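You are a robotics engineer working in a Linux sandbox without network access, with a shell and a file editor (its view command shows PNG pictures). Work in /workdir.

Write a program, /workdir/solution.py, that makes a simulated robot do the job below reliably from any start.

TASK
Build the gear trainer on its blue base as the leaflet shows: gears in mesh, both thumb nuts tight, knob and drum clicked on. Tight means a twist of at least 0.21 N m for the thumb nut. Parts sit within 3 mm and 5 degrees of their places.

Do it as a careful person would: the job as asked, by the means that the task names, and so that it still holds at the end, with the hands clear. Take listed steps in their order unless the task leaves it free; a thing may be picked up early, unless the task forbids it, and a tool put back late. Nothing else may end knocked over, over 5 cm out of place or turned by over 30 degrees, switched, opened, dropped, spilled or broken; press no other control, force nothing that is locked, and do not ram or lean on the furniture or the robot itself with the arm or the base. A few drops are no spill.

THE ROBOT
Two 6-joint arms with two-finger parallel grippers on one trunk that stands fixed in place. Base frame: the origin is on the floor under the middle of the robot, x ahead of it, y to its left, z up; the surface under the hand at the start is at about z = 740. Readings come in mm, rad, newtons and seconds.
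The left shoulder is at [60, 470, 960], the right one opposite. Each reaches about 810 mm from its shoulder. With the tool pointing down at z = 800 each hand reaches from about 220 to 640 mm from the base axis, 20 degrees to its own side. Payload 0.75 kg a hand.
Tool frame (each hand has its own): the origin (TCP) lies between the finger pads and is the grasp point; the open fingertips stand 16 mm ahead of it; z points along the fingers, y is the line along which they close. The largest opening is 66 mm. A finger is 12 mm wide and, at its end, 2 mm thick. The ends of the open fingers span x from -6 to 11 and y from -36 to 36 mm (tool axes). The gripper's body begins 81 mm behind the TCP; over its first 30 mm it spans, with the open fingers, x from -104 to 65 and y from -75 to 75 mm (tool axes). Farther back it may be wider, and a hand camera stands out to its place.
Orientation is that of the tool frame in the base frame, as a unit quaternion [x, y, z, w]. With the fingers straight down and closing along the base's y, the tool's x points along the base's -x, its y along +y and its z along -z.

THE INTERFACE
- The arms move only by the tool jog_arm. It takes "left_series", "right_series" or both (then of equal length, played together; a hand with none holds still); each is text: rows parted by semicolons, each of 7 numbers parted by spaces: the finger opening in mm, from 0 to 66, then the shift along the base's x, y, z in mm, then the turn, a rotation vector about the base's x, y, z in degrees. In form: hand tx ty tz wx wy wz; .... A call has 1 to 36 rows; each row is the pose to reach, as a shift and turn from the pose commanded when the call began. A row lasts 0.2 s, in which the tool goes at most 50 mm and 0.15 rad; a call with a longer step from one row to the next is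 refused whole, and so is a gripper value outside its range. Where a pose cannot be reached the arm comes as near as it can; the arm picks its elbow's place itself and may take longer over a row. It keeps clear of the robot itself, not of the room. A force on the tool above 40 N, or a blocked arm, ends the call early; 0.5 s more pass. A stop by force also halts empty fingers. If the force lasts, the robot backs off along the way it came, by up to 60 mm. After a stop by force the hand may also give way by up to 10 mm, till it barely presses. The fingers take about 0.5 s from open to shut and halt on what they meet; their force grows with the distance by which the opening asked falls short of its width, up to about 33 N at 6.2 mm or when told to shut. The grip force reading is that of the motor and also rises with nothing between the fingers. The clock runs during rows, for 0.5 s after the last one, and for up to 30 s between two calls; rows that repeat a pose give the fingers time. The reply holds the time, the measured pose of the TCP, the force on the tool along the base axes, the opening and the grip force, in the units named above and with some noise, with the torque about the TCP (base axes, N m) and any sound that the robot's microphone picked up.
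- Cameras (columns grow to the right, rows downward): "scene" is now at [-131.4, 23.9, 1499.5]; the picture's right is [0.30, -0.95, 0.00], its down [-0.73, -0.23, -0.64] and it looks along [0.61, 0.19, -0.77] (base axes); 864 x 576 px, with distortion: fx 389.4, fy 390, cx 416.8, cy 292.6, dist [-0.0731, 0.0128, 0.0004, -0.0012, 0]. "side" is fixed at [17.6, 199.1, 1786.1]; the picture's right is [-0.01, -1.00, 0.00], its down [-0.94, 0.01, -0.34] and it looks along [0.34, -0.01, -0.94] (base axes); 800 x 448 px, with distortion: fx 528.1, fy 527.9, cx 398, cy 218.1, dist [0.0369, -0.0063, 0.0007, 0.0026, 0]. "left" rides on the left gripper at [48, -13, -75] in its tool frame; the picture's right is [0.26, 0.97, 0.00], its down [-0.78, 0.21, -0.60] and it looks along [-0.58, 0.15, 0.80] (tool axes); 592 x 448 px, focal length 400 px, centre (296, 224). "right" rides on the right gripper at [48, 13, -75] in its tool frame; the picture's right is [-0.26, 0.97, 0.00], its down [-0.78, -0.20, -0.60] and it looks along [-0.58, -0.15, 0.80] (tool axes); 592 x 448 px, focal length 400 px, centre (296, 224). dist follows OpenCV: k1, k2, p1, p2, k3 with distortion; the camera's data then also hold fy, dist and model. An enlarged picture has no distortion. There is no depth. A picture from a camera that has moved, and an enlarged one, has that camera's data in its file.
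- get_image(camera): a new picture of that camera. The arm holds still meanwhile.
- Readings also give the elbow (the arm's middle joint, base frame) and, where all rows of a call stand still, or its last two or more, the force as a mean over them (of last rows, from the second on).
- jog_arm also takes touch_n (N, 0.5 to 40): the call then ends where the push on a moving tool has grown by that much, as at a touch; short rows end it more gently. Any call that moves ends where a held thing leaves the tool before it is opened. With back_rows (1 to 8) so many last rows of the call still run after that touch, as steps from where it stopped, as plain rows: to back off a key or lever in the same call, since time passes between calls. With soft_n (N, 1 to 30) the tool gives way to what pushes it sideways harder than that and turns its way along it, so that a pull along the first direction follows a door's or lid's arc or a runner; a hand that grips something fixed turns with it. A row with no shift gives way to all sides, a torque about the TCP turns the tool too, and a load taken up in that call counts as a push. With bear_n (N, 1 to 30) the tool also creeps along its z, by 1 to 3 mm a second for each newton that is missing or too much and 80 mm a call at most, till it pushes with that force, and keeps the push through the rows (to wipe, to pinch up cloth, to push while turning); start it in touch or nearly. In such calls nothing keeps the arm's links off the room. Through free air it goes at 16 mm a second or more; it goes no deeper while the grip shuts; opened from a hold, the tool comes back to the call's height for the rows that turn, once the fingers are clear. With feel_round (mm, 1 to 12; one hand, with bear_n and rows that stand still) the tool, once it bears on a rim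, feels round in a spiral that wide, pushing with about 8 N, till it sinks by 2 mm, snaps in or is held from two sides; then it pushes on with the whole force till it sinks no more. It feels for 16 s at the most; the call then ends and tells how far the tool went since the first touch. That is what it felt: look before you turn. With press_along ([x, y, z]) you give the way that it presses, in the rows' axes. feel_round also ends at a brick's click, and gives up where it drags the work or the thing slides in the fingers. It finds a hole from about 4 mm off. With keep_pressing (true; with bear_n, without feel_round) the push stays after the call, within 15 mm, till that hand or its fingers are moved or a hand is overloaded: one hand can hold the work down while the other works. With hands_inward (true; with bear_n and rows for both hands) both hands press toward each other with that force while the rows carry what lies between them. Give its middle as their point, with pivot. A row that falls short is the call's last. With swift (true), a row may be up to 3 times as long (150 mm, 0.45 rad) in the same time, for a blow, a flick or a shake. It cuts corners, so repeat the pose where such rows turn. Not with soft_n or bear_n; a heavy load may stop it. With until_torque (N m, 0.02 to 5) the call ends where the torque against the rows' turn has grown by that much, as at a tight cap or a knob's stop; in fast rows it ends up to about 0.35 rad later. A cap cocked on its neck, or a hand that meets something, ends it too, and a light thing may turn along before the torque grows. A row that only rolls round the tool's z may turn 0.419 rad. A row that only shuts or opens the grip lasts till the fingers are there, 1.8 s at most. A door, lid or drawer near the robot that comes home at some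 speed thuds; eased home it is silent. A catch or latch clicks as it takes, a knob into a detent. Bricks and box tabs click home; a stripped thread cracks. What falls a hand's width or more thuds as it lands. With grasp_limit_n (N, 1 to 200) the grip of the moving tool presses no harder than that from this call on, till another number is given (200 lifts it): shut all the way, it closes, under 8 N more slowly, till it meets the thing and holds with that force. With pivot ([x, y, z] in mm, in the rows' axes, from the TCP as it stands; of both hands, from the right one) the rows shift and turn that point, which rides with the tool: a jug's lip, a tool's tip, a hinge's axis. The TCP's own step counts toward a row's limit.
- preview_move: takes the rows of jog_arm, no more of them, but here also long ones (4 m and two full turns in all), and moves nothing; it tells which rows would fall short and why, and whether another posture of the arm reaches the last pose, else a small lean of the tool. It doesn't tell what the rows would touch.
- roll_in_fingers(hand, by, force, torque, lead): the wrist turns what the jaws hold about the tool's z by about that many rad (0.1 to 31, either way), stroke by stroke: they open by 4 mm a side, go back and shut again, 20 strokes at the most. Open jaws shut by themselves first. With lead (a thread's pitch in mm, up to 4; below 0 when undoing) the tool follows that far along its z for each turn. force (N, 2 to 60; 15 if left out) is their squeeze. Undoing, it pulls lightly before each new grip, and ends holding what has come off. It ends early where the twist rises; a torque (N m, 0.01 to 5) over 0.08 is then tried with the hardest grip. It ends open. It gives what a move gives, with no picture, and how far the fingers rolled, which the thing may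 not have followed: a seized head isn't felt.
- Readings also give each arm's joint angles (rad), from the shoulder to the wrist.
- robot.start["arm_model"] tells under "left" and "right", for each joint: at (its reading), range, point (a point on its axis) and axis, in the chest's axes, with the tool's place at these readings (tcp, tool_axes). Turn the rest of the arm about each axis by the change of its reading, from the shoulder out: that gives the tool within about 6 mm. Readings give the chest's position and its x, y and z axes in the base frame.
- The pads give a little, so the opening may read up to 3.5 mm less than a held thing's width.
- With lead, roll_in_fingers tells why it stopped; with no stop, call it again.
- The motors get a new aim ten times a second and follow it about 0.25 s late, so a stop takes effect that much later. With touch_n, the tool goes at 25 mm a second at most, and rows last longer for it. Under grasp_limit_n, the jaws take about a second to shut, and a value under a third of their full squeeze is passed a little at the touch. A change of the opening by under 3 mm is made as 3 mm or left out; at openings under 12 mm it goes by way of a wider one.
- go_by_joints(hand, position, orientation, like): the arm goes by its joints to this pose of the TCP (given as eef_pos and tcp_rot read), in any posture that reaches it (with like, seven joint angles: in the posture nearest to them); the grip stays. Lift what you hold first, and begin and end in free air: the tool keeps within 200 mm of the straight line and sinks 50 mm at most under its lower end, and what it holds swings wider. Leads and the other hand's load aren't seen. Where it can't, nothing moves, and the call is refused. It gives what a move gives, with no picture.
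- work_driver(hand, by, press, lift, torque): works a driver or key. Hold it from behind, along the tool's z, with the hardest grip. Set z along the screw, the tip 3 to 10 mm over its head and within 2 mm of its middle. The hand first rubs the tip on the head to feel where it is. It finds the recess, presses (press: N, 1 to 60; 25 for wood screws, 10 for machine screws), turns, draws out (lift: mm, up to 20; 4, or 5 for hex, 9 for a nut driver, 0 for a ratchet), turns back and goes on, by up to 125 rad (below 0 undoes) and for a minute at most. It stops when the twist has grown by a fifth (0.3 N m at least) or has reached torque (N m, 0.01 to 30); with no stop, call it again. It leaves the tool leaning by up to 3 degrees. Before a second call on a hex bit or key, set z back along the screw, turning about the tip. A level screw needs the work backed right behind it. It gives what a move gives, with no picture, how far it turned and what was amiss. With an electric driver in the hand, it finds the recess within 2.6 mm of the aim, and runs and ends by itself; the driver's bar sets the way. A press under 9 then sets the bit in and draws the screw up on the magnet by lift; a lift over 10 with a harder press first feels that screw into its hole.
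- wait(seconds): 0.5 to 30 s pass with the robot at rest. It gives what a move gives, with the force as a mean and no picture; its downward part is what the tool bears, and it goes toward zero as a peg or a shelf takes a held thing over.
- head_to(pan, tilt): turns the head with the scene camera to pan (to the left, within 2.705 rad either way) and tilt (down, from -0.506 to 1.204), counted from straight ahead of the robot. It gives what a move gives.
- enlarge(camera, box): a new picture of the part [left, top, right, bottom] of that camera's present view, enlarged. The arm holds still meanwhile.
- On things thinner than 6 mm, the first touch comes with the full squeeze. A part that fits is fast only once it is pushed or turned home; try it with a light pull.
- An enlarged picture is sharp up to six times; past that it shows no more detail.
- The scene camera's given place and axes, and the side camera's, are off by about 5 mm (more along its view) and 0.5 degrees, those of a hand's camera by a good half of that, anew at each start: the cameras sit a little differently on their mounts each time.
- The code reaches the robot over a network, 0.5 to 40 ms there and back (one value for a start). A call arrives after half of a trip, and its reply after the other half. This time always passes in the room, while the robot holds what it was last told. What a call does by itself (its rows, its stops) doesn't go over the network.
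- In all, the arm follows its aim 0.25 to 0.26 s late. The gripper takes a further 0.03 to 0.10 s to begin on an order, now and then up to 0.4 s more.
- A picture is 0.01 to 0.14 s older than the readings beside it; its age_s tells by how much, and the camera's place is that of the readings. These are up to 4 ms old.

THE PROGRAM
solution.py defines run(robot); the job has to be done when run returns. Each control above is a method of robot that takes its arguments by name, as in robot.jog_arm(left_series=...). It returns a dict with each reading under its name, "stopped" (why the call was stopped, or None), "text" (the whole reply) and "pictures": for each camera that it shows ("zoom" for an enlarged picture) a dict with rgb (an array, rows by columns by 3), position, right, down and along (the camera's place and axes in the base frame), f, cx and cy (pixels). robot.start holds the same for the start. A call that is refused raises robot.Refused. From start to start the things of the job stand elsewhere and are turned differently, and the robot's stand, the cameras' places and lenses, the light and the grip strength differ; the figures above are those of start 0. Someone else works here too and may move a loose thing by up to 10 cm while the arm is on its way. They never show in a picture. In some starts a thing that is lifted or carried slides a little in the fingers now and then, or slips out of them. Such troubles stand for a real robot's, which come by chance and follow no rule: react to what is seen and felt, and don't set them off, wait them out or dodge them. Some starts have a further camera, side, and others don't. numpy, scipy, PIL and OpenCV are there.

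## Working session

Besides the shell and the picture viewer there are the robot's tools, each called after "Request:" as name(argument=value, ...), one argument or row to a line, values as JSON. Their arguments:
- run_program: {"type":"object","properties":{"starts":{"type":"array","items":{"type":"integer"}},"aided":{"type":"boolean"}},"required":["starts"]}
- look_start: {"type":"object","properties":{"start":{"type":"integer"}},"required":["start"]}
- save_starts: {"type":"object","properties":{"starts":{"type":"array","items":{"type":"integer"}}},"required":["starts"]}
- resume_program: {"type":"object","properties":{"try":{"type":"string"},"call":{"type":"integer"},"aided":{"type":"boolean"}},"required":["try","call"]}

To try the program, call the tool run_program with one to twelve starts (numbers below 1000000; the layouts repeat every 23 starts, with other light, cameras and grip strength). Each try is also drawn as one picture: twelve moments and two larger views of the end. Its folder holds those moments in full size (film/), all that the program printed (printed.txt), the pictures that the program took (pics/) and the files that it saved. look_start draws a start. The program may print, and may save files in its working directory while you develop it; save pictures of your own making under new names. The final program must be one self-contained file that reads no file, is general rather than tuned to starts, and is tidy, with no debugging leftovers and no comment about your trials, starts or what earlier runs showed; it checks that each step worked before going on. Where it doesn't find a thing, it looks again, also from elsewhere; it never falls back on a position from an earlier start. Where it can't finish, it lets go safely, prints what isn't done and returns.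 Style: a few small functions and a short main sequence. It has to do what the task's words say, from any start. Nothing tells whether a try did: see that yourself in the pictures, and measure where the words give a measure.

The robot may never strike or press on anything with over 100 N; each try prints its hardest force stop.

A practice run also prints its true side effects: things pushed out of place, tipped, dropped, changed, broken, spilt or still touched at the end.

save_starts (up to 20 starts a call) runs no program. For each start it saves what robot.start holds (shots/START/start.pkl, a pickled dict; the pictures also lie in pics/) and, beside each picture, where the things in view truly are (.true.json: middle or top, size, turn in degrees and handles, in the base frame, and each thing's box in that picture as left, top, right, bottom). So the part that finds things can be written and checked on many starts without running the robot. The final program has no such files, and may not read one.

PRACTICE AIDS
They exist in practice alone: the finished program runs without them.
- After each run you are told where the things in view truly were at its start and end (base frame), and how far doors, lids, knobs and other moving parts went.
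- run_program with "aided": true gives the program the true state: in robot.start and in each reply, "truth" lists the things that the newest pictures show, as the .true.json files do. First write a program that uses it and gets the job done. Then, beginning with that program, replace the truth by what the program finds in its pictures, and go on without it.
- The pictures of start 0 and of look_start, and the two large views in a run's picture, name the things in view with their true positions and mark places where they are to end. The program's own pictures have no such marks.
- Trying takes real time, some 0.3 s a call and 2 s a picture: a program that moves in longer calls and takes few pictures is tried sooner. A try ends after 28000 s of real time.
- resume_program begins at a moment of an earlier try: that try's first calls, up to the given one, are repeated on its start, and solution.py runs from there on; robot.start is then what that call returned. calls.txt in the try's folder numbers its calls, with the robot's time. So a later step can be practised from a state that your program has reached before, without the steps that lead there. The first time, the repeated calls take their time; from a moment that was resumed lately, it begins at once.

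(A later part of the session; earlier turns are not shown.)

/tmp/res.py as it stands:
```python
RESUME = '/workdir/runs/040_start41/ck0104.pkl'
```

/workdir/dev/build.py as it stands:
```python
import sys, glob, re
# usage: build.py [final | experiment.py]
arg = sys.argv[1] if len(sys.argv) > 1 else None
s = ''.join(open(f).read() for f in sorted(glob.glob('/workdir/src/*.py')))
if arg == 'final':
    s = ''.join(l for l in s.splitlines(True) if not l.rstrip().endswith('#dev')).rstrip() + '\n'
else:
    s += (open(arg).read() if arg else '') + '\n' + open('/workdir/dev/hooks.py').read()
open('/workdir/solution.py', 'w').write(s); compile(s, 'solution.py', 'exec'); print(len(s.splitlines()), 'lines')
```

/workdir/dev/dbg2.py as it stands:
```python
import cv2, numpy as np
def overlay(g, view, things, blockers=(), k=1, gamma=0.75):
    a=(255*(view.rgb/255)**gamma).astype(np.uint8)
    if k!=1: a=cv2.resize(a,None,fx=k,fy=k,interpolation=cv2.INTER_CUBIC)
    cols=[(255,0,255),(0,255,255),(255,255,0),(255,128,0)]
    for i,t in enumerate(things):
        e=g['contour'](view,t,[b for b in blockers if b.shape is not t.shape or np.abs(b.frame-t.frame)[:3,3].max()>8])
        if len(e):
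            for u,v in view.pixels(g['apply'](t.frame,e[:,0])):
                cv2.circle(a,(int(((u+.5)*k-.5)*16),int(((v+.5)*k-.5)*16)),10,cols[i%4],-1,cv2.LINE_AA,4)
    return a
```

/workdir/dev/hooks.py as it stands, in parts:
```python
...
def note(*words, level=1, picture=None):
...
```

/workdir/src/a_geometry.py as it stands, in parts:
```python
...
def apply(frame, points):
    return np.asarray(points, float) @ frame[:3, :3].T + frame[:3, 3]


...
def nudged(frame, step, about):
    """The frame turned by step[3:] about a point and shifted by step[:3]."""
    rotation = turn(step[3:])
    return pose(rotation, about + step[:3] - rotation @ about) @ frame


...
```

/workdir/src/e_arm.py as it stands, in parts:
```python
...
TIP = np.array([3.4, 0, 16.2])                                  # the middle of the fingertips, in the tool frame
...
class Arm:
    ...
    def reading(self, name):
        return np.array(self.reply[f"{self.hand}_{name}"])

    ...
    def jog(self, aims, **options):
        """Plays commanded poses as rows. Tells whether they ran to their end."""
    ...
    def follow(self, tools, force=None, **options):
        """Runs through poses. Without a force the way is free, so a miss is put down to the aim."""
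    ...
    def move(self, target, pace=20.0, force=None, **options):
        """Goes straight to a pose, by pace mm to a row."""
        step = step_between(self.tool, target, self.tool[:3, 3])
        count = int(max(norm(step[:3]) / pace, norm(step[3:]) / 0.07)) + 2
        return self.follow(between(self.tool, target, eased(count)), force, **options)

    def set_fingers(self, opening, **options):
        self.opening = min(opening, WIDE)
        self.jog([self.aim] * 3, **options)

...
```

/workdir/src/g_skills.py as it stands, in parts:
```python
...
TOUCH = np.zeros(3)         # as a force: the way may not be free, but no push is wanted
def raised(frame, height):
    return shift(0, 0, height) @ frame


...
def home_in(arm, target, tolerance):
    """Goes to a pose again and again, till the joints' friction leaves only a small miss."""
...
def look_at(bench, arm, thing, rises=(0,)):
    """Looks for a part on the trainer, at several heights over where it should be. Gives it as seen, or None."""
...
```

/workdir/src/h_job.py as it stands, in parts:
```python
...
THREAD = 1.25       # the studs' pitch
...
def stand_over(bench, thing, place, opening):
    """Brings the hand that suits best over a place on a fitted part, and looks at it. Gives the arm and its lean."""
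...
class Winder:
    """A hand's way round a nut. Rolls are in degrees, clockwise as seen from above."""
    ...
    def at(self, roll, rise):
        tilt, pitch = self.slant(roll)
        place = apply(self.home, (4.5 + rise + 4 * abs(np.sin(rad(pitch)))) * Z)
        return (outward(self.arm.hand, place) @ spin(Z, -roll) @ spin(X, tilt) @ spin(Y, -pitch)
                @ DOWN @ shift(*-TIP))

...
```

```bash
cd /workdir; cat dev/res.sh dev/hooks.py; diff -r old/src_039 src | head -400
```

```text
#!/bin/bash
# res.sh RUN CALL : build a solution that resumes from that checkpoint
echo "RESUME = '/workdir/runs/$1/ck$(printf %04d $2).pkl'" > /tmp/res.py; ls /workdir/runs/$1/ck$(printf %04d $2).pkl && python /workdir/dev/build.py /tmp/res.py
# appended to practice builds only
import sys, time, pickle, traceback, os
sys.path.insert(0, '/workdir/dev')
from dbg2 import overlay
np.set_printoptions(linewidth=400, suppress=True, precision=1)
_S = dict(n=0, t=0.0, pic=0, t0=time.time(), c0=time.process_time())
def note(*words, level=1, picture=None):
    tail = ''
    if picture is not None:
        _S['pic'] += 1
        view, things, blockers = picture
        cv2.imwrite(f"ov{_S['pic']:03d}.jpg", overlay(globals(), view, things, blockers)[..., ::-1], [1, 88]); tail = f" [ov{_S['pic']:03d} n{_S['n']}]"
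        with open('views.pkl', 'ab') as f: pickle.dump((_S['pic'], _S['n'], view.frame, view.f, view.centre, [(t.shape.name, t.frame) for t in things], [(t.shape.name, t.frame) for t in blockers]), f)
    with open('log.txt', 'a') as f:
        f.write(f"{'  ' * (level - 1)}c{_S['n']} t{_S['t']:.0f} " + ' '.join(f'{w:.2f}' if isinstance(w, (float, np.floating)) or getattr(w, 'shape', 1) == () else str(w) for w in words) + tail + '\n')
def record(*row):
    with open('moves.pkl', 'ab') as f: pickle.dump(row, f)
_SHAPES = {s.name: s for s in (*PARTS, BASE, RACK, LEAFLET)}
def _flat(t): return t and (t.shape.name, t.frame, t.loose)
def _full(t): return t and Thing(_SHAPES[t[0]], t[1], t[2])
def checkpoint(bench, todo):
    arms = [{**{k: v for k, v in vars(a).items() if k not in ('robot', 'reply')}, 'load': _flat(a.load)} for a in bench.arms]
    rest = {k: v for k, v in vars(bench).items() if k not in ('robot', 'arms', 'things', 'base', 'rack', 'ghosts', 'done')}
    pickle.dump((arms, rest, [_flat(t) for t in bench.things], len(todo), _S['t']), open(f"ck{_S['n']:04d}.pkl", 'wb'))
    note('CHECKPOINT', 16 - len(todo), 'cpu', time.process_time() - _S['c0'])
def restore(robot, path):
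    arms, rest, things, left, _ = pickle.load(open(path, 'rb'))
    bench = object.__new__(Bench); bench.ghosts = []; vars(bench).update(rest, robot=robot, things=[_full(t) for t in things], arms=[])
    bench.base, bench.rack = bench.things[:2]
    for state in arms:
        arm = object.__new__(Arm); arm.snaps = []; arm.misses = []; vars(arm).update(state, robot=robot, reply=robot.start, load=_full(state['load'])); bench.arms.append(arm)
    steps = leaflet_steps(); bench.done = steps[:16 - left]
    for step in bench.done: step.fitted = nearest(bench.fixed()[3:], step.part(bench).heart)
    return bench, steps[16 - left:]
_USUAL = ('left_', 'right_', 'chest', 'head', 'time', 'left joints', 'right joints', 'stops so far')
class Counting:
    def __init__(self, robot):
        self._robot, self.start, self.Refused = robot, robot.start, robot.Refused
    def __getattr__(self, name):
        def call(**kw):
            r = getattr(self._robot, name)(**kw)
            _S['n'] += 1; _S['t'] = r.get('time', _S['t'])
            for line in r.get('text', '').splitlines() if name not in ('get_image', 'enlarge') else ():
                if line.strip() and not line.startswith(_USUAL): note('TEXT', line[:300])
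            return r
        return call
_run = run
def run(robot):
    try: _run(Counting(robot))
    except Exception: note('CRASH', traceback.format_exc()); print('CRASH')
    note('END real', time.time() - _S['t0'], 'cpu', time.process_time() - _S['c0'])

def resume(path, steps=16):
    def go(robot):
        bench, todo = restore(robot, path)
        try: build(bench, todo[:steps] if steps < 0 else todo)
        except Failed as e: print('GAVE UP', e)
        park(bench)
        bench.zoom(bench.base.heart, (70, 150, 110))
    return go
if 'RESUME' in globals(): _run = resume(RESUME)
diff -r old/src_039/b_shapes.py src/b_shapes.py
12a13
>         self.rims = []                        # where to pinch a wheel by its faces: radius, z, width
100c101,103
<     def gear(self, teeth, low, high):
---
>     def gear(self, teeth, low, high, free=None):
>         """A toothed wheel. The fingers can pinch its faces from the rim down to the radius free."""
>         self.rims += [(free, (low + high) / 2, high - low)] if free else []
125,129d127
<     @property
<     def overhangs(self):
<         """Whether it is a gear that lies so that its wheel leans over the end by which it is pinched."""
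<         return self.shape in GEARS and self.tilt > 110
< 
131,132c129,131
<         """The direction in which fingers at the tool's pose come clear of it."""
<         return -tool[:3, 2] if self.overhangs else Z
---
>         """The direction in which fingers at the tool's pose come clear of it: up, unless they are under a wheel."""
>         under = self.shape in GEARS and (self.tilt > 110 or abs(tool[:3, 1] @ self.frame[:3, 2]) > 0.9)
>         return -tool[:3, 2] if under else Z
diff -r old/src_039/b_things.py src/b_things.py
68,70c68,70
< WHITE = shaft_shape("white gear", "grey", 72, (0, 36, 126), 90).gear(20, 19, 28.6).gear(12, 34, 43.8)
< RED = shaft_shape("red gear", "red", 85, (0, 104, 76), 30).gear(12, 19, 28.6)
< GREEN = shaft_shape("green gear", "green", 85, (0, 52, 124), 18).gear(20, 34, 43.8)
---
> WHITE = shaft_shape("white gear", "grey", 72, (0, 36, 126), 90).gear(20, 19, 28.6, 23.5).gear(12, 34, 43.8)
> RED = shaft_shape("red gear", "red", 85, (0, 104, 76), 30).gear(12, 19, 28.6, 13)
> GREEN = shaft_shape("green gear", "green", 85, (0, 52, 124), 18).gear(20, 34, 43.8, 19)
diff -r old/src_039/e_arm.py src/e_arm.py
20a21,25
> def outward(hand, place):
>     """The frame at a place whose x points level away from the shoulder."""
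>     return shift(*place) @ spin(Z, np.degrees(np.arctan2(*(place - shoulder(hand))[1::-1])))
> 
> 
125,129d129
< 
<     @property
<     def roll(self):
<         """The wrist's last joint, in degrees clockwise as seen from above."""
<         return np.degrees(SIDE[self.hand] * (self.joints[5] + self.errors[5]))
diff -r old/src_039/f_plan.py src/f_plan.py
73c73
<     able = (abs(tools[:, 2, 1]) < 0.7) & (tools[:, 2, 2] < -0.36)
---
>     able = (abs(tools[:, 2, 1]) < 0.85) & (tools[:, 2, 2] < -0.36)
108,111c108,110
<     if shape is not BRIDGE and length < WIDE - 18:      # end to end
<         result += [Grip(shift(0, 0, length / 2) @ spin(X, side) @ shift(*5 * Z - TIP), length, 10, False)
<                    for side in (90, -90)]
<     return result
---
>     end_to_end = [] if shape is BRIDGE or shape in GEARS else [(-5, length / 2, length)]
>     return result + [Grip(shift(0, 0, z) @ spin(X, side) @ shift(*-radius * Z - TIP), width, 10, False)
>                      for (radius, z, width), side in product(shape.rims + end_to_end, (90, -90))]
119c118
<         turns = np.add.outer((0, 180), range(-50, 51, 10) if fine else [0]).ravel()
---
>         turns = np.add.outer((0, 180), range(-70, 71, 10) if fine else [0]).ravel()
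158c157
<     relief = Relief([other for other in things if other is not thing or not thing.overhangs])
---
>     relief = Relief([other for other in things if other is not thing or thing.shape not in GEARS])
diff -r old/src_039/g_skills.py src/g_skills.py
41,42c41
<     outward = np.degrees(np.arctan2(*(place - shoulder(arm.hand))[1::-1]))
<     return shift(*place) @ spin(Z, outward) @ spin(Y, -lean) @ spin(Z, roll) @ DOWN
---
>     return outward(arm.hand, place) @ spin(Y, -lean) @ spin(Z, roll) @ DOWN
146a146,151
> def let_go(arm, thing, opening):
>     arm.load = None
>     arm.set_fingers(opening)
>     arm.move(shift(*25 * thing.way_out(arm.tool)) @ arm.tool, 8)
> 
> 
162c167
<         arm.set_fingers(leg.grip.width + leg.slack)
---
>         let_go(arm, thing, leg.grip.width + leg.slack)
251,252d255
<     arm.load = None
<     arm.set_fingers(arm.gap + 10)
254c257
<     arm.move(raised(arm.tool, 25), 8)
---
>     let_go(arm, thing, arm.gap + 10)
diff -r old/src_039/h_job.py src/h_job.py
4d3
< STROKE = 155        # how far the wrist rolls to either side, in degrees
10c9
<     choices = list(product(bench.arms, (0, 2, 4, 6) if thing.shape is NUT else range(0, 36, 5)))
---
>     choices = list(product(bench.arms, range(0, 31, 2) if thing.shape is NUT else range(0, 36, 5)))
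12c11,12
<     costs = [strain(arm, tool[None])[0] + 6 * lean * (thing.shape is NUT) for (arm, lean), tool in zip(choices, tools)]
---
>     costs = [strain(arm, tool[None])[0] + (lean + 5 * min(lean, 8)) * (thing.shape is NUT)
>              for (arm, lean), tool in zip(choices, tools)]
25c25,59
< def twist_home(arm):
---
> @dataclass
> class Winder:
>     """A hand's way round a nut. Rolls are in degrees, clockwise as seen from above."""
>     arm: Arm
>     lean: float             # away from the shoulder, as the reach demands
>     home: np.ndarray
> 
>     def slant(self, roll):
>         """The lean, split into a slight tilt of the line between the fingers and a pitch about that line."""
>         tilt = min(self.lean, 6) * np.sin(rad(roll))
>         return tilt, (self.lean - tilt * np.sin(rad(roll))) / np.cos(rad(roll))
> 
>     def at(self, roll, rise):
>         tilt, pitch = self.slant(roll)
>         place = apply(self.home, (4.5 + rise + 4 * abs(np.sin(rad(pitch)))) * Z)
>         return (outward(self.arm.hand, place) @ spin(Z, -roll) @ spin(X, tilt) @ spin(Y, -pitch)
>                 @ DOWN @ shift(*-TIP))
> 
>     @property
>     def stroke(self):
>         """How far it can roll to either side."""
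>         return next((roll - 5 for roll in range(35, 160, 5) if abs(self.slant(roll)[1]) > 32), 155)
> 
>     @property
>     def roll(self):
>         x, y, _ = (inv(outward(self.arm.hand, self.home[:3, 3])) @ self.arm.tool)[:3, 1]
>         return np.degrees(np.arctan2(x, y))
> 
>     @property
>     def twist(self):
>         """The twist about the tool's axis, in which only the last joint's friction shows."""
>         return -self.arm.reading("ft_torque") @ self.arm.tool[:3, 2]
> 
> 
> def twist_home(winder):
27c61
<     borne = arm.reading("ft_torque")[2]
---
>     arm, borne = winder.arm, winder.twist
32,33c66,67
<         borne = max(borne, arm.reading("ft_torque")[2])
<         note("twist", arm.roll, "T", arm.reading("ft_torque") * 100, "gap", arm.gap)  #dev
---
>         borne = max(borne, winder.twist)
>         note("twist", winder.roll, "T", arm.reading("ft_torque") * 100, "axis", winder.twist * 100, "F", arm.reading("contact_force"), "gap", arm.gap)  #dev
37,38c71,73
< def screw_on(arm, nut, home, at):
<     """Turns the held nut till the wrist is at its end or the nut resists. Gives the twist that it has borne."""
---
> def screw_on(winder, nut):
>     """Turns the held nut till the stroke is at its end or the nut resists. Gives the twist that it has borne."""
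>     arm, home = winder.arm, winder.home
41c76
<         if seated and (borne := twist_home(arm)) > 0.13:
---
>         if seated and (borne := twist_home(winder)) > 0.13:
43c78,79
<         if arm.roll > STROKE - 8:
---
>         start, height = winder.roll, (nut.frame - home)[2, 3]
>         if start > winder.stroke - 8:
45d80
<         start, height = arm.roll, (nut.frame - home)[2, 3]
47,51c82,86
<         free = arm.follow([at(start + turned, height - 1.5 - THREAD * turned / 360)
<                            for turned in np.unique(np.minimum(turns, STROKE - start))], TOUCH, until_torque=0.15)
<         nut.frame = raised(home, max(height - THREAD * (arm.roll - start) / 360, 0))
<         note("stroke", 0, "to", arm.roll, "height", height, "felt", apply(arm.tool, TIP)[2] - home[2, 3] - 4.5, "T", arm.reading("ft_torque") * 100, "gap", arm.gap, "free", free)  #dev
<         seated = not free or arm.reading("ft_torque")[2] > 0.17 or (nut.frame - home)[2, 3] < 0.1
---
>         free = arm.follow([winder.at(start + turned, height - 1.5 - THREAD * turned / 360)
>                            for turned in np.unique(np.minimum(turns, winder.stroke - start))], TOUCH, until_torque=0.15)
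>         nut.frame = raised(home, max(height - THREAD * (winder.roll - start) / 360, 0))
>         note("stroke", start, "to", winder.roll, "height", height, "felt", apply(inv(home) @ arm.tool, TIP) - 4.5 * Z, "T", arm.reading("ft_torque") * 100, "axis", winder.twist * 100, "F", arm.reading("contact_force"), "gap", arm.gap, "free", free)  #dev
>         seated = not free or winder.twist > 0.17 or (nut.frame - home)[2, 3] < 0.1
58,63c93,94
< 
<     def at(roll, rise):
<         return pointing(arm, apply(home, (4.5 + rise) * Z), lean, -roll) @ shift(*-TIP)
< 
<     twists, tight, held = [], False, True
<     while held and not tight and len(twists) < 15:
---
>     winder, twists, tight, held = Winder(arm, lean, home), [], False, True
>     while held and not tight and len(twists) < 8 + 1100 / winder.stroke:
65,67c96,99
<         start = (-50, 0, -90, 40)[len(twists) % 4] if any(twists) or height < 0.3 else -STROKE     # mid rolls grip best
<         arm.follow([at(roll, height + 5) for roll in np.linspace(arm.roll, start, int(abs(arm.roll - start)) // 8 + 3)])
<         home_in(arm, at(start, height), 1.6)
---
>         share = (-0.32, 0, -0.58, 0.26)[len(twists) % 4] if any(twists) or height < 0.3 else -1     # mid rolls grip best
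>         rolls = np.linspace(winder.roll, share * winder.stroke, int(abs(winder.roll - share * winder.stroke)) // 8 + 3)
>         arm.follow([winder.at(roll, height + 5) for roll in rolls])
>         home_in(arm, winder.at(rolls[-1], height), 1.6)
69c101
<         twists.append(screw_on(arm, nut, home, at))
---
>         twists.append(screw_on(winder, nut))
```

```bash
cd /workdir; head -3 runs/041_start41/calls.txt | cut -c1-200; sed -n '103,107p' runs/041_start41/calls.txt | cut -c1-160; tail -2 runs/041_start41/calls.txt | cut -c1-160; grep -h FAST runs/03[3-9]*/log.txt | awk '{for(i=1;i<=NF;i++) if($i=="counted") print $(i+1)}' | sort -n | uniq -c | awk '{printf "%s:%s ", $2, $1}'; echo; grep -h FAST runs/03[89]*/log.txt | cut -c1-200 | head -30
```

```text
1 4.8 s jog_arm
2 7.3 s jog_arm
3 7.4 s get_image
103 218.9 s jog_arm
104 219.0 s get_image
105 226.5 s jog_arm
106 229.4 s jog_arm
107 234.6 s jog_arm
745 1632.3 s jog_arm
746 1632.3 s enlarge
0.00:15 0.01:5 0.02:1 0.03:4 0.04:2 0.06:2 0.09:3 0.10:1 0.11:2 0.14:1 0.17:1 0.21:1 
c490 t989 FAST True [ 0.  0.  0.  0.  0.  0. 28. 36. 39.] counted 0.00 seen [ 0.3  0.4 -0.6]
c651 t1357 FAST True [ 0.  0.  0.  0.  0.  0.  0. 60.] counted 0.00 seen [ 0.1 -0.   0.9]
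c475 t1003 FAST True [ 0.  0.  0.  0.  0.  0. 43.] counted 0.01 seen [0.2 0.3 1.5]
c577 t1286 FAST True [ 0.  0.  0.  0.  0.  0. 38.] counted 0.01 seen [-0.4  0.1  0.6]
c495 t1049 FAST True [ 0.  0.  0.  0.  0.  0. 23. 31. 31.] counted 0.03 seen [ 0.1  0.3 -0.4]
c580 t1298 FAST True [ 0.  0.  0.  0.  0.  0. 38.] counted 0.00 seen [0.2 0.  1.2]
c497 t986 FAST True [ 0.  0.  0.  0.  0.  0. 19. 19. 23. 34. 39.] counted 0.01 seen [-0.3  0.2  0.7]
c669 t1351 FAST True [ 0.  0.  0.  0.  0.  0.  0. 25. 43.] counted 0.21 seen [-0.1 -0.2  1.1]
c466 t943 FAST True [ 0.  0.  0.  0.  0.  0. 36. 21. 26. 35.] counted 0.00 seen [-0.  -0.  -0.1]
c583 t1257 FAST True [ 0.  0.  0.  0.  0.  0. 32. 39.] counted 0.03 seen [ 0.4 -0.3 -0.9]
c513 t1075 FAST True [ 0.  0.  0.  0.  0.  0. 40.] counted 0.00 seen [0.2 0.2 0.5]
c623 t1376 FAST True [ 0.  0.  0.  0.  0.  0. 32. 41.] counted 0.00 seen [ 0.5 -0.3 -0.6]
c416 t872 FAST True [ 0.  0.  0.  0.  0.  0. 26. 43.] counted 0.00 seen [-0.4  0.1  0.4]
c528 t1166 FAST True [ 0.  0.  0.  0.  0.  0. 37.] counted 0.09 seen [-0.4  0.1  1.2]
c507 t1054 FAST True [ 0.  0.  0.  0.  0.  0. 23. 35. 30. 27. 31.] counted 0.00 seen [-0.2 -0.1  1.6]
c645 t1377 FAST True [ 0.  0.  0.  0.  0.  0. 14. 23. 30. 41.] counted 0.09 seen [ 0.5 -0.1 -1. ]
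c475 t933 FAST True [ 0.  0.  0.  0.  0.  0. 39.] counted 0.11 seen [0.2 0.2 0.9]
c560 t1194 FAST True [ 0.  0.  0.  0.  0.  0. 38.] counted 0.00 seen [-0.  -0.3 -0.2]
c498 t1033 FAST True [ 0.  0.  0.  0.  0.  0. 50.] counted 0.04 seen [0.3 0.4 2.7]
c621 t1328 FAST True [ 0.  0.  0.  0.  0.  0. 28. 20. 33. 40.] counted 0.01 seen [-0.2 -0.2  0.8]
```

```bash
cd /workdir; cat src/g_skills.py; grep -n "NUT" src/b_things.py; sed -n 40,77p src/b_things.py
```

```text
# ---------------------------------------------------------------- moving about

TOUCH = np.zeros(3)         # as a force: the way may not be free, but no push is wanted


def raised(frame, height):
    return shift(0, 0, height) @ frame


def travel(arm, target, relief):
    """Goes up, across and down, high enough for the hand and what it holds."""
    start, goal, here = arm.joints, arm.joints_for(target), arm.tool
    way = target[:3, 3] - here[:3, 3]
    shares = np.r_[0, eased(int(max(norm(way) / 28, abs(goal - start).max() / 0.09)) + 2)]
    across = np.array([forward(arm.hand, start + (goal - start) * share + arm.errors[:6])[0] for share in shares])
    across[:, :3, 3] = here[:3, 3] + np.outer(shares, way)
    room = relief.room(across, max(arm.gap, arm.opening))
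    if arm.load:
        room = np.minimum(room, relief.over(across @ arm.load.frame, arm.load.shape.points))
    far = norm(way[:2]) > 100
    across[:, 2, 3] = max((across[:, 2, 3] + np.maximum(15 + 7 * far - room, 0)).max(), (TABLE + 115) * far)
    up, down = (between(a, b, eased(int(abs(a[2, 3] - b[2, 3]) / 18) + 2))
                for a, b in ((here, across[0]), (across[-1], target)))
    if not arm.follow([*up, *across, *down]):
        raise Failed(f"the {arm.hand} arm was stopped on its way")


def parked(arm):
    return shift(300, -520 * SIDE[arm.hand], 1000) @ DOWN


def park(bench, busy=None):
    """Takes the arms, but for a busy one, out of each other's way and out of the scene camera's view."""
    for arm in bench.arms:
        if arm is not busy and norm((arm.tool - parked(arm))[:3, 3]) > 50:
            travel(arm, parked(arm), Relief(bench.things))


def pointing(arm, place, lean, roll=0):
    """A tool pose at a place, with the fingers down but leaning away from the shoulder."""
    return outward(arm.hand, place) @ spin(Y, -lean) @ spin(Z, roll) @ DOWN


def viewpoint(arm, place, relief, roll=0, distances=(150, 200, 250)):
    """The cost and the pose of the best stand for a hand whose camera is to see a place."""
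    tools = np.array([pointing(arm, place, lean, roll) @ shift(25, 0, -far)
                      for lean, far in product(range(0, 61, 10), distances)])
    costs = strain(arm, tools) + norm(tools[:, :3, 3] - place, axis=1) / 50
    costs[relief.room(tools, WIDE) < 30] = np.inf
    return costs.min(), tools[costs.argmin()]


def calibrate(bench, arm):
    """Looks at the base from three sides, to find the errors of the arm's readings and of its camera's mount."""
    park(bench, arm)
    relief, views, seen = Relief(bench.things), [arm.view()], 0
    for roll in (0, 75, -75, 35, -35):
        cost, tool = viewpoint(arm, bench.base.heart, relief, roll)
        if np.isfinite(cost) and seen < 3:
            travel(arm, tool, relief)
            views.append(arm.view())
            if not seen:
                arm.find_mount(views)
            seen += all(arm.sight(views[-1], bench.base, FIXED, bench.things, least=0.5).thing for _ in range(2))
    note("calibrated", arm.hand, np.degrees(arm.errors[:6]), arm.errors[6:12], "sd", np.sqrt(np.diag(arm.doubt)) * np.r_[[57.3] * 6, [1] * 6, [57.3] * 3])  #dev
    if not seen:
        raise Failed(f"the {arm.hand} hand's camera doesn't find the base")


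def look_from_over(bench, place, distances, roll=0):
    """Takes the hand that suits best to where its camera sees a place. Gives its arm, or None."""
    relief = Relief(bench.things)
    (cost, tool), arm = min(((viewpoint(arm, place, relief, roll, distances), arm) for arm in bench.arms),
                            key=lambda choice: choice[0][0])
    if np.isfinite(cost):
        park(bench, arm)
        arm.opening = WIDE
        travel(arm, tool, relief)
        return arm


def look_round(bench):
    """Looks for missing parts: with the scene camera, then from place to place with the hands' cameras."""
    park(bench)
    bench.survey()
    along_base = [(0, 0, 90), (0, 0, -90)]          # these see both sides of the bridge
    for x, y, roll in along_base + [(x, y, 0) for y in (0, 170, 340, -170, -340) for x in (120, -120)]:
        if not any(map(bench.missing, PARTS)):
            return
        note("look round", [shape.name for shape in PARTS if bench.missing(shape)], x, y)  #dev
        if arm := look_from_over(bench, apply(bench.base.frame, (x, y, 0)), (230, 280), roll):
            bench.search([arm.view()], arm.blockers())
    bench.ghosts.clear()


# ---------------------------------------------------------------- handling parts

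def turned_like(thing, frame):
    """A part's frame, turned about its own z to be as like another frame as can be, unless that turn matters."""
    if thing.shape is BRIDGE:
        return max(alike(BRIDGE, thing.frame), key=lambda turned: turned[:3, 0] @ frame[:3, 0])
    return pose(turn_between(frame[:3, 2], thing.frame[:3, 2]) @ frame[:3, :3], thing.frame[:3, 3])


def home_in(arm, target, tolerance):
    """Goes to a pose again and again, till the joints' friction leaves only a small miss."""
    for attempt in range(9):
        arm.move(target, 6)
        if norm((arm.tool - target)[:3, 3] * (1, 1, 0.6)) < tolerance + attempt ** 2 / 18:
            return
    raise Failed(f"the {arm.hand} hand can't get to its place")


def lookout(arm, tool, thing, relief, close):
    """A free pose close over a grip, or farther back from it, from which the hand's camera sees the part."""
    offsets = [(0, (0, 22))] if close else product((0, 35), ((90, 0), (0, 70), (50, 0), (0, 40)))
    out = thing.way_out(tool)
    stands = np.array([shift(*up * out) @ tool @ shift(aside, 0, -back) for aside, (back, up) in offsets])
    stands[:, 2, 3] += np.maximum(15 - relief.room(stands, arm.opening), 0)
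    _, down, ahead = np.array([apply(inv(stand @ arm.mount), thing.heart) for stand in stands]).T
    return stands[np.argmin(2 * np.isinf(strain(arm, stands, 0.02)) + (down < -0.48 * ahead))]


def approach(bench, arm, thing, tool):
    """Looks at a part from afar and from close by. Gives the tool's pose for the grip as the part really lies."""
    relief = Relief(bench.things)
    for across in (4, 1):
        travel(arm, lookout(arm, tool, thing, relief, across == 1), relief)
        level = thing.tilt % 178 < 2
        doubt = spread([across, across, 0.3, 0.2, 0.2, 5] if level else [across, across, 1.5, 4, 4, 6])
        view = arm.view()
        seen = arm.find_part(view, lookalikes(thing), doubt, bench.besides(thing), 5 * across)
        if seen is None:
            bench.things.remove(thing)
            bench.ghosts.append(thing)
            arm.misses.append(tool)
            bench.search([view], arm.blockers(), [SURE])
            raise Failed(f"the {thing.shape.name} isn't where it was")
        tool = turned_like(seen, thing.frame) @ inv(thing.frame) @ tool
        moved, thing.frame = seen.strays(thing, 15), seen.frame
        if moved:
            raise Failed(f"the {thing.shape.name} has moved")
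    return tool


def let_go(arm, thing, opening):
    arm.load = None
    arm.set_fingers(opening)
    arm.move(shift(*25 * thing.way_out(arm.tool)) @ arm.tool, 8)


def pick(bench, leg):
    """Pinches a part, and checks that the fingers hold it."""
    arm, thing = leg.arm, leg.thing
    park(bench, arm)
    arm.opening = min(leg.grip.width + leg.slack, WIDE)
    tool = approach(bench, arm, thing, leg.tool)
    home_in(arm, shift(*12 * thing.way_out(tool)) @ tool, 2.5)
    home_in(arm, tool, 1.3)
    load = inv(arm.tool) @ thing.frame
    off_middle = apply(load, apply(inv(thing.frame) @ tool, TIP))[1]
    arm.set_fingers(0)
    note("gripped", thing.shape.name, "gap", arm.gap, "force", arm.reading("gripper_force"), "in tool", load[:3, 3], "planned", inv(leg.grip.tool)[:3, 3])  #dev
    bench.things.remove(thing)
    if not -4.5 < arm.gap - leg.grip.width < 2:
        arm.misses.append(tool)
        let_go(arm, thing, leg.grip.width + leg.slack)
        raise Failed(f"the fingers missed the {thing.shape.name}")
    arm.load = replace(thing, frame=shift(0, -off_middle, 0) @ load)


def bring(arm, frame, pace=6, force=None, **options):
    return arm.move(frame @ inv(arm.load.frame), pace, force, **options)


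def height_over(arm, frame):
    return arm.held.frame[2, 3] - frame[2, 3]


def best_turn(arm, goal, relief):
    """The held part's goal, turned about its own z so as to suit the hand."""
    goals = np.array([goal @ spin(Z, degrees) for degrees in range(0, 360, 180 if arm.load.shape is BRIDGE else 5)])
    tools = goals @ inv(arm.load.frame)
    clash = np.maximum(0.3 - relief.room(tools, arm.gap + 6), 0)
    costs = strain(arm, tools, 0.02) + (tools[:, 2, 1] / 0.22) ** 2 + 10 * (clash > 0) + 20 * clash
    costs += 0.12 * norm(arm.joints_for(tools) - arm.joints, axis=1) ** 2
    note("turn", costs.min(), "clash", clash[costs.argmin()])  #dev
    if costs.min() > 120:
        raise Failed(f"the {arm.load.shape.name} can't be put down in this grip")
    return goals[costs.argmin()]


def hover(bench, arm, goal, heights, must_see=True):
    """Brings the held part over a goal at falling heights, looking at each. Gives the goal turned like the part."""
    relief, grip = Relief(bench.things), arm.load.frame
    goal = best_turn(arm, goal, relief)
    for height in heights:
        target = raised(goal, height) @ inv(arm.load.frame)
        travel(arm, target, relief) if height == heights[0] else home_in(arm, target, 2.5)
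        view, rack = arm.view(), bench.rack
        arm.take_bearing(view, bench.things)
        if norm(goal[:3, 3] - rack.heart) < 62:
            seen = arm.sight(view, rack, spread([1.5, 1.5, 0.3, 0.1, 0.1, 0.7]), bench.things).thing or rack
            goal, rack.frame = seen.frame @ inv(rack.frame) @ goal, seen.frame
        if not arm.sight_load(view, bench.things) and must_see:
            raise Failed(f"the {arm.load.shape.name} isn't to be seen in the fingers")
        slid = step_between(grip, arm.load.frame, TIP)
        if norm(slid[:3]) > 3.5 or angle(grip[:3, 2], arm.load.frame[:3, 2]) > 6:
            return hover(bench, arm, goal, heights, must_see)
        goal = turned_like(replace(arm.load, frame=goal), arm.held.frame)
    return goal


def jiggle(arm, frame, radius):
    """Twists the held part to and fro about a frame, and leads it round a small circle."""
    twist = {RED: 20, GREEN: 12, BRIDGE: 1}.get(arm.load.shape, 5)
    sways = np.sin(np.linspace(0, np.pi, 20))[:, None] ** 0.5 * circle(20)
    frames = [shift(*radius * sway) @ frame @ spin(Z, twist * sway[1]) for sway in np.nan_to_num(sways)]
    arm.follow([frame @ inv(arm.load.frame) for frame in frames], TOUCH)


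def sink(arm, goal, entry):
    """Lowers the held part in stages, and jiggles it where it sticks. Tells whether it got down."""
    for height in [*np.arange(entry - 4.5, 4, -11), -3]:
        bring(arm, raised(goal, height), 3, TOUCH)
        for radius in (0, 2, None):
            left = height_over(arm, goal)
            note("sink", "aim", height, "at", step_between(goal, arm.held.frame, goal[:3, 3]) * (1, 1, 1, 57.3, 57.3, 57.3), "F", arm.reading("contact_force"))  #dev
            if left < max(height + 2.5 + 2 * (height < entry - 10), 2.2):
                break
            if radius is None:
                return left < min(4.5, entry - 3)
            felt = shift(*(arm.held.frame - goal)[:2, 3], 0) @ goal
            jiggle(arm, raised(goal if radius else felt, max(height, left - 5)), radius)
            goal = felt if arm.load.shape is PILLAR and left < entry - 4 else goal
            bring(arm, raised(goal, height), 3, TOUCH)
    return True


def insert(bench, arm, goal, entry):
    """Fits the held part, which meets its hole or shaft at the height entry. Gives the frame that it ends in."""
    for swung, across in ((0, 0), (2.5, 0), (-2.5, 0), (0, 2), (0, -2)):
        goal = hover(bench, arm, goal, (entry + 24, entry + 10))
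        aside = swung * unit(np.cross(arm.tool[:3, 1], Z)) + across * unit(arm.tool[:3, 1] * (1, 1, 0))
        home_in(arm, shift(*aside) @ raised(goal, entry + 2.5) @ inv(arm.load.frame), 0.7)
        if sink(arm, shift(*aside) @ goal, entry):
            return goal
        bring(arm, raised(goal, entry + 24), 5)
    raise Failed(f"the {arm.load.shape.name} doesn't go in")


def release(bench, arm, frame):
    """Lets go of the held part, which is expected to stay in the frame, and rises from it."""
    thing = replace(arm.load, frame=frame)
    arm.move(arm.tool, force=TOUCH)
    bench.things.append(thing)
    let_go(arm, thing, arm.gap + 10)
    return thing


def set_down(bench, arm, frame):
    """Puts the held part on the table or into the rack."""
    if frame[2, 2] > 0.99 and frame[2, 3] > TABLE + 3:
        return release(bench, arm, insert(bench, arm, frame, 16))
    frame = hover(bench, arm, frame, (28, 14), must_see=False)
    home_in(arm, raised(frame, 4) @ inv(arm.load.frame), 2)
    bring(arm, raised(frame, -2), 2, TOUCH)
    return release(bench, arm, frame)


def set_aside(bench, arm):
    """Puts whatever the hand holds down in the best place on the table, at worst tilted as it is held."""
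    shape, relief = arm.load.shape, Relief(bench.things)
    choices = [(arm, Grip(spin(Z, degrees) @ inv(arm.load.frame), arm.gap, 0, False))
               for degrees in range(0, 180, 180 if shape is BRIDGE else 10)]
    for tilts, clash in product((shape.steady_tilts, [arm.held.tilt]), (0, 5)):
        frames, risks = table_places(bench, shape, tilts, relief)
        costs = rate_grips(choices, shape, raised(frames, clash), relief, 12)[0].min(1) + risks
        if np.isfinite(costs.min()):
            return set_down(bench, arm, frames[costs.argmin()])
    raise Failed(f"there's no place to put the {shape.name} down")


def look_at(bench, arm, thing, rises=(0,)):
    """Looks for a part on the trainer, at several heights over where it should be. Gives it as seen, or None."""
    view = arm.view()
    arm.take_bearing(view, bench.things)
    doubt = spread([0.7, 0.7, 5, 1.5, 1.5, 1 if thing.shape is BRIDGE else 8])
    guesses = [replace(guess, frame=raised(guess.frame, rise)) for guess in lookalikes(thing) for rise in rises]
    return arm.find_part(view, guesses, doubt, bench.besides(thing), 0)


67:NUT = flanged_shape("thumb nut", "grey", 2, 4.5, 5, 13.5, 14, 0.3, (0, 180, 90))
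75:PARTS = (BUSH, *GEARS, PILLAR, BRIDGE, NUT, KNOB, DRUM)
    return shape.paint(list(product((-13, 13), range(-110, 111, 20), [10])), Z)


def shaft_shape(name, colour, length, tilts, period):
    holds = [(0, length - 11, 8, 12), (0, 7, 5, 12)] + [(0, 42, 7, 20)] * (colour == "red")
    profile = [(0, 0, 0), (6, 0, 1.1), (6, 16, 0), (10, 16, 0.8), (10, 50.4, 0.8), (6, 50.4, 0), (6, length, 1.1),
               (0, length, 0)]
    return Shape(name, colour, 1, tilts, period, holds).turned(profile, painted=False)


def flanged_shape(name, colour, count, bore, step, flange, height, bevel, tilts):
    profile = [(bore, 5, 0), (bore, 0, 1.1), (9, 0, 0.85), (9, step, 0), (flange, step, bevel), (flange, height, bevel),
               (bore, height, 1.1), (bore, height - 5, 0)]
    holds = [(0, (step + height) / 2, 2.7 if step > 5 else 5.5, 2 * flange)]
    return Shape(name, colour, count, tilts, 0, holds).turned(profile)


def cap_shape(name, colour, radius):
    profile = [(6, 5, 0), (6, 0, 1), (radius, 0, 0.65), (radius, 14, 0.4), (radius - 0.4, 14, 0),
               (radius - 0.4, 16.3, 0.7), (0, 16.3, 0)]
    shape = Shape(name, colour, 1, (0, 180, 90), 0, [(0, 9, 5.5, 2 * radius)]).turned(profile)
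    return shape.rings(profile[:3]).rings(profile[:3])      # the bore alone tells which way is up, so it counts thrice


RACK_HOLES = ((45, 0), (-45, 38), (-45, -38))
BASE, RACK, LEAFLET, BRIDGE = base_shape(), rack_shape(), leaflet_shape(), bridge_shape()
BUSH = flanged_shape("bush", "brass", 6, 6.2, 9, 13, 17, 0.75, (0, 180, 66, 90))
NUT = flanged_shape("thumb nut", "grey", 2, 4.5, 5, 13.5, 14, 0.3, (0, 180, 90))
WHITE = shaft_shape("white gear", "grey", 72, (0, 36, 126), 90).gear(20, 19, 28.6, 23.5).gear(12, 34, 43.8)
RED = shaft_shape("red gear", "red", 85, (0, 104, 76), 30).gear(12, 19, 28.6, 13)
GREEN = shaft_shape("green gear", "green", 85, (0, 52, 124), 18).gear(20, 34, 43.8, 19)
PILLAR = Shape("pillar", "black", 2, (0, 90), 0, [(0, 33, 8, 20)]).turned(
    [(4.4, 5, 0), (4.4, 0, 1.5), (10, 0, 0.45), (10, 43, 0.45), (4.4, 43, 1.5), (4.4, 38, 0)])
KNOB, DRUM = cap_shape("knob", "red", 20.7), cap_shape("drum", "green", 15.7)
GEARS = (WHITE, RED, GREEN)
PARTS = (BUSH, *GEARS, PILLAR, BRIDGE, NUT, KNOB, DRUM)
```

```bash
cd /workdir; cat src/a_geometry.py | sed -n 1,80p; cat dev/build.py
```

```text
"""Builds the gear trainer with two soft arms, guided by model-based vision.

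Lengths are in mm. Poses are 4 x 4 matrices in the robot's base frame. A part's own frame has its
origin in the middle of its underside, and z points up when the part is the right way up.
"""
from contextlib import suppress
from dataclasses import dataclass, replace
from functools import cache
from itertools import product

import cv2
import numpy as np
from numpy import radians as rad
from numpy.linalg import inv, norm
from scipy.linalg import block_diag
from scipy.spatial import ConvexHull
from scipy.spatial.transform import Rotation

# ---------------------------------------------------------------- geometry

X, Y, Z = np.eye(3)
HANDS = ("left", "right")
SIDE = {"left": -1, "right": 1}
TABLE = 740.0


def turn(vector):
    return cv2.Rodrigues(np.asarray(vector, float))[0]


def turn_of(rotation):
    return Rotation.from_matrix(rotation[:3, :3]).as_rotvec()


def pose(rotation=None, place=(0, 0, 0)):
    result = np.eye(4)
    result[:3, 3] = place
    if rotation is not None:
        result[:3, :3] = rotation
    return result


def shift(x, y, z):
    return pose(place=(x, y, z))


def spin(axis, degrees):
    return pose(turn(axis * rad(degrees)))


def apply(frame, points):
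    return np.asarray(points, float) @ frame[:3, :3].T + frame[:3, 3]


def unit(vectors):
    return vectors / np.maximum(norm(vectors, axis=-1, keepdims=True), 1e-9)


def angle(a, b):
    return np.degrees(np.arctan2(norm(np.cross(a, b)), np.dot(a, b)))


def turn_between(a, b):
    return turn(unit(np.cross(a, b)) * rad(angle(a, b)))


def nudged(frame, step, about):
    """The frame turned by step[3:] about a point and shifted by step[:3]."""
    rotation = turn(step[3:])
    return pose(rotation, about + step[:3] - rotation @ about) @ frame


def step_between(old, new, about):
    change = new @ inv(old)
    return np.r_[apply(change, about) - about, turn_of(change)]


def circle(count, phase=0.0):
    a = np.arange(count) * 2 * np.pi / count + phase
    return np.c_[np.cos(a), np.sin(a), np.zeros(count)]
import sys, glob, re
# usage: build.py [final | experiment.py]
arg = sys.argv[1] if len(sys.argv) > 1 else None
s = ''.join(open(f).read() for f in sorted(glob.glob('/workdir/src/*.py')))
if arg == 'final':
    s = ''.join(l for l in s.splitlines(True) if not l.rstrip().endswith('#dev')).rstrip() + '\n'
else:
    s += (open(arg).read() if arg else '') + '\n' + open('/workdir/dev/hooks.py').read()
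open('/workdir/solution.py', 'w').write(s); compile(s, 'solution.py', 'exec'); print(len(s.splitlines()), 'lines')
```

```bash
cd /workdir; cat > exp/lean_twist.py <<'EOF'
RESUME = '/workdir/runs/041_start41/ck0431.pkl'
def probe(winder, tag, count=6):
    arm = winder.arm
    out = [winder.twist]; tz = [arm.reading("ft_torque")[2]]; r0 = winder.roll
    for _ in range(count):
        arm.jog([nudged(arm.aim, np.r_[0, 0, 0, rad(-1.3) * Z], apply(arm.aim, TIP))] * 3)
        out.append(winder.twist); tz.append(arm.reading("ft_torque")[2])
    note("PROBE", tag, "roll", r0, "->", winder.roll, "axis", np.array(out) * 100, "Tz", np.array(tz) * 100, "F", arm.reading("contact_force"))
def tighten(bench, nut, home):
    arm, lean = stand_over(bench, nut, apply(nut.frame, 4.5 * Z), 42)
    winder = Winder(arm, lean, home)
    stops = 0
    for k in range(26):
        height = (nut.frame - home)[2, 3]
        roll = (-50, -35, -18, 0)[k % 4] if height > 0.3 else (-18, 0, -32, 14)[k % 4]
        rolls = np.linspace(winder.roll, roll, int(abs(winder.roll - roll)) // 8 + 3)
        arm.follow([winder.at(r, height + 5) for r in rolls])
        home_in(arm, winder.at(rolls[-1], height), 1.6)
        arm.set_fingers(0)
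        s0 = winder.roll
        probe(winder, f"h{height:.2f} stops{stops}")
        if stops:
            stops += 1
            arm.set_fingers(42)
            if stops > 5: break
            continue
        start = winder.roll
        turns = np.cumsum(np.minimum(0.3 * np.arange(1, 22) ** 1.7, 4.5))
        free = arm.follow([winder.at(start + turned, height - 1.5 - THREAD * turned / 360)
                           for turned in np.unique(np.minimum(turns, winder.stroke - start))], TOUCH, until_torque=0.15)
        nut.frame = raised(home, height - THREAD * (winder.roll - s0) / 360)
        note("stroke", start, "to", winder.roll, "height", (nut.frame - home)[2, 3], "T", arm.reading("ft_torque") * 100, "axis", winder.twist * 100, "F", arm.reading("contact_force"), "gap", arm.gap, "free", free)
        if not free and (nut.frame - home)[2, 3] < 0.5:
            stops = 1
            probe(winder, "after stop")
        arm.set_fingers(42)
    arm.move(raised(arm.tool, 20), 8)
    seen = look_at(bench, arm, nut, (-3, 0, 3))
    note("FAST", "counted", (nut.frame - home)[2, 3], "seen", seen and (seen.frame - home)[:3, 3])
    raise SystemError
EOF
python dev/build.py exp/lean_twist.py
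```

```text
2042 lines
```

Request:
resume_program(
  try="041_start41",
  call=535,
)

```text
start 41: the program ran to its end; ended at 1739 s after 374 calls; force stops 6, the hardest at 50 N; side effects: none; picture: runs/042_start41/film.png
truly, at the start (base frame, mm): brass bush middle [441.0, 46.0, 748.0], turned 123.0 degrees; brass bush middle [474.0, 145.0, 748.0], turned 176.0 degrees; brass bush middle [374.0, 147.0, 748.0], turned 155.0 degrees; brass bush middle [328.0, -132.0, 748.0], turned 52.0 degrees; brass bush middle [445.0, 232.0, 748.0], turned -14.0 degrees; brass bush middle [338.0, -238.0, 748.0], turned -168.0 degrees; red gear shaft middle [620.0, -48.0, 782.0], turned 70.0 degrees; white gear shaft middle [706.0, 98.0, 772.0], turned 140.0 degrees; green gear shaft middle [529.0, 244.0, 782.0], turned -177.0 degrees; bearing bridge middle [424.0, -138.0, 745.0], turned 92.0 degrees; spacer pillar middle [545.0, -351.0, 762.0], turned 3.0 degrees; spacer pillar middle [594.0, -427.0, 762.0], turned -130.0 degrees; thumb nut middle [615.0, -302.0, 747.0], turned 88.0 degrees; thumb nut middle [386.0, -442.0, 747.0], turned -111.0 degrees; hand knob middle [345.0, -334.0, 748.0], turned -135.0 degrees; output drum middle [472.0, -368.0, 748.0], turned 116.0 degrees
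truly, at the end (base frame, mm): brass bush middle [547.0, -188.0, 757.0], turned 88.0 degrees; brass bush middle [353.0, 41.0, 748.0], turned 161.0 degrees; brass bush middle [374.0, 147.0, 748.0], turned 155.0 degrees; brass bush middle [547.0, -140.0, 757.0], turned 47.0 degrees; brass bush middle [353.0, -5.0, 748.0], turned -40.0 degrees; brass bush middle [547.0, -92.0, 757.0], turned -109.0 degrees; red gear shaft middle [547.0, -92.0, 792.0], turned 98.0 degrees; white gear shaft middle [547.0, -140.0, 786.0], turned 176.0 degrees; green gear shaft middle [464.0, 51.0, 770.0], turned 104.0 degrees; bearing bridge middle [424.0, -138.0, 745.0], turned 92.0 degrees; spacer pillar middle [594.0, -427.0, 762.0], turned -130.0 degrees; thumb nut middle [547.0, -36.0, 819.0], turned -147.0 degrees; thumb nut middle [383.0, -445.0, 747.0], turned -110.0 degrees; hand knob middle [337.0, -331.0, 748.0], turned -136.0 degrees; leaflet middle [827.0, -186.0, 873.0], turned -89.0 degrees
Trying again: the right arm was stopped on its way
Trying again: the thumb nut can't be put down in this grip
Trying again: the thumb nut can't be put down in this grip
CRASH
```

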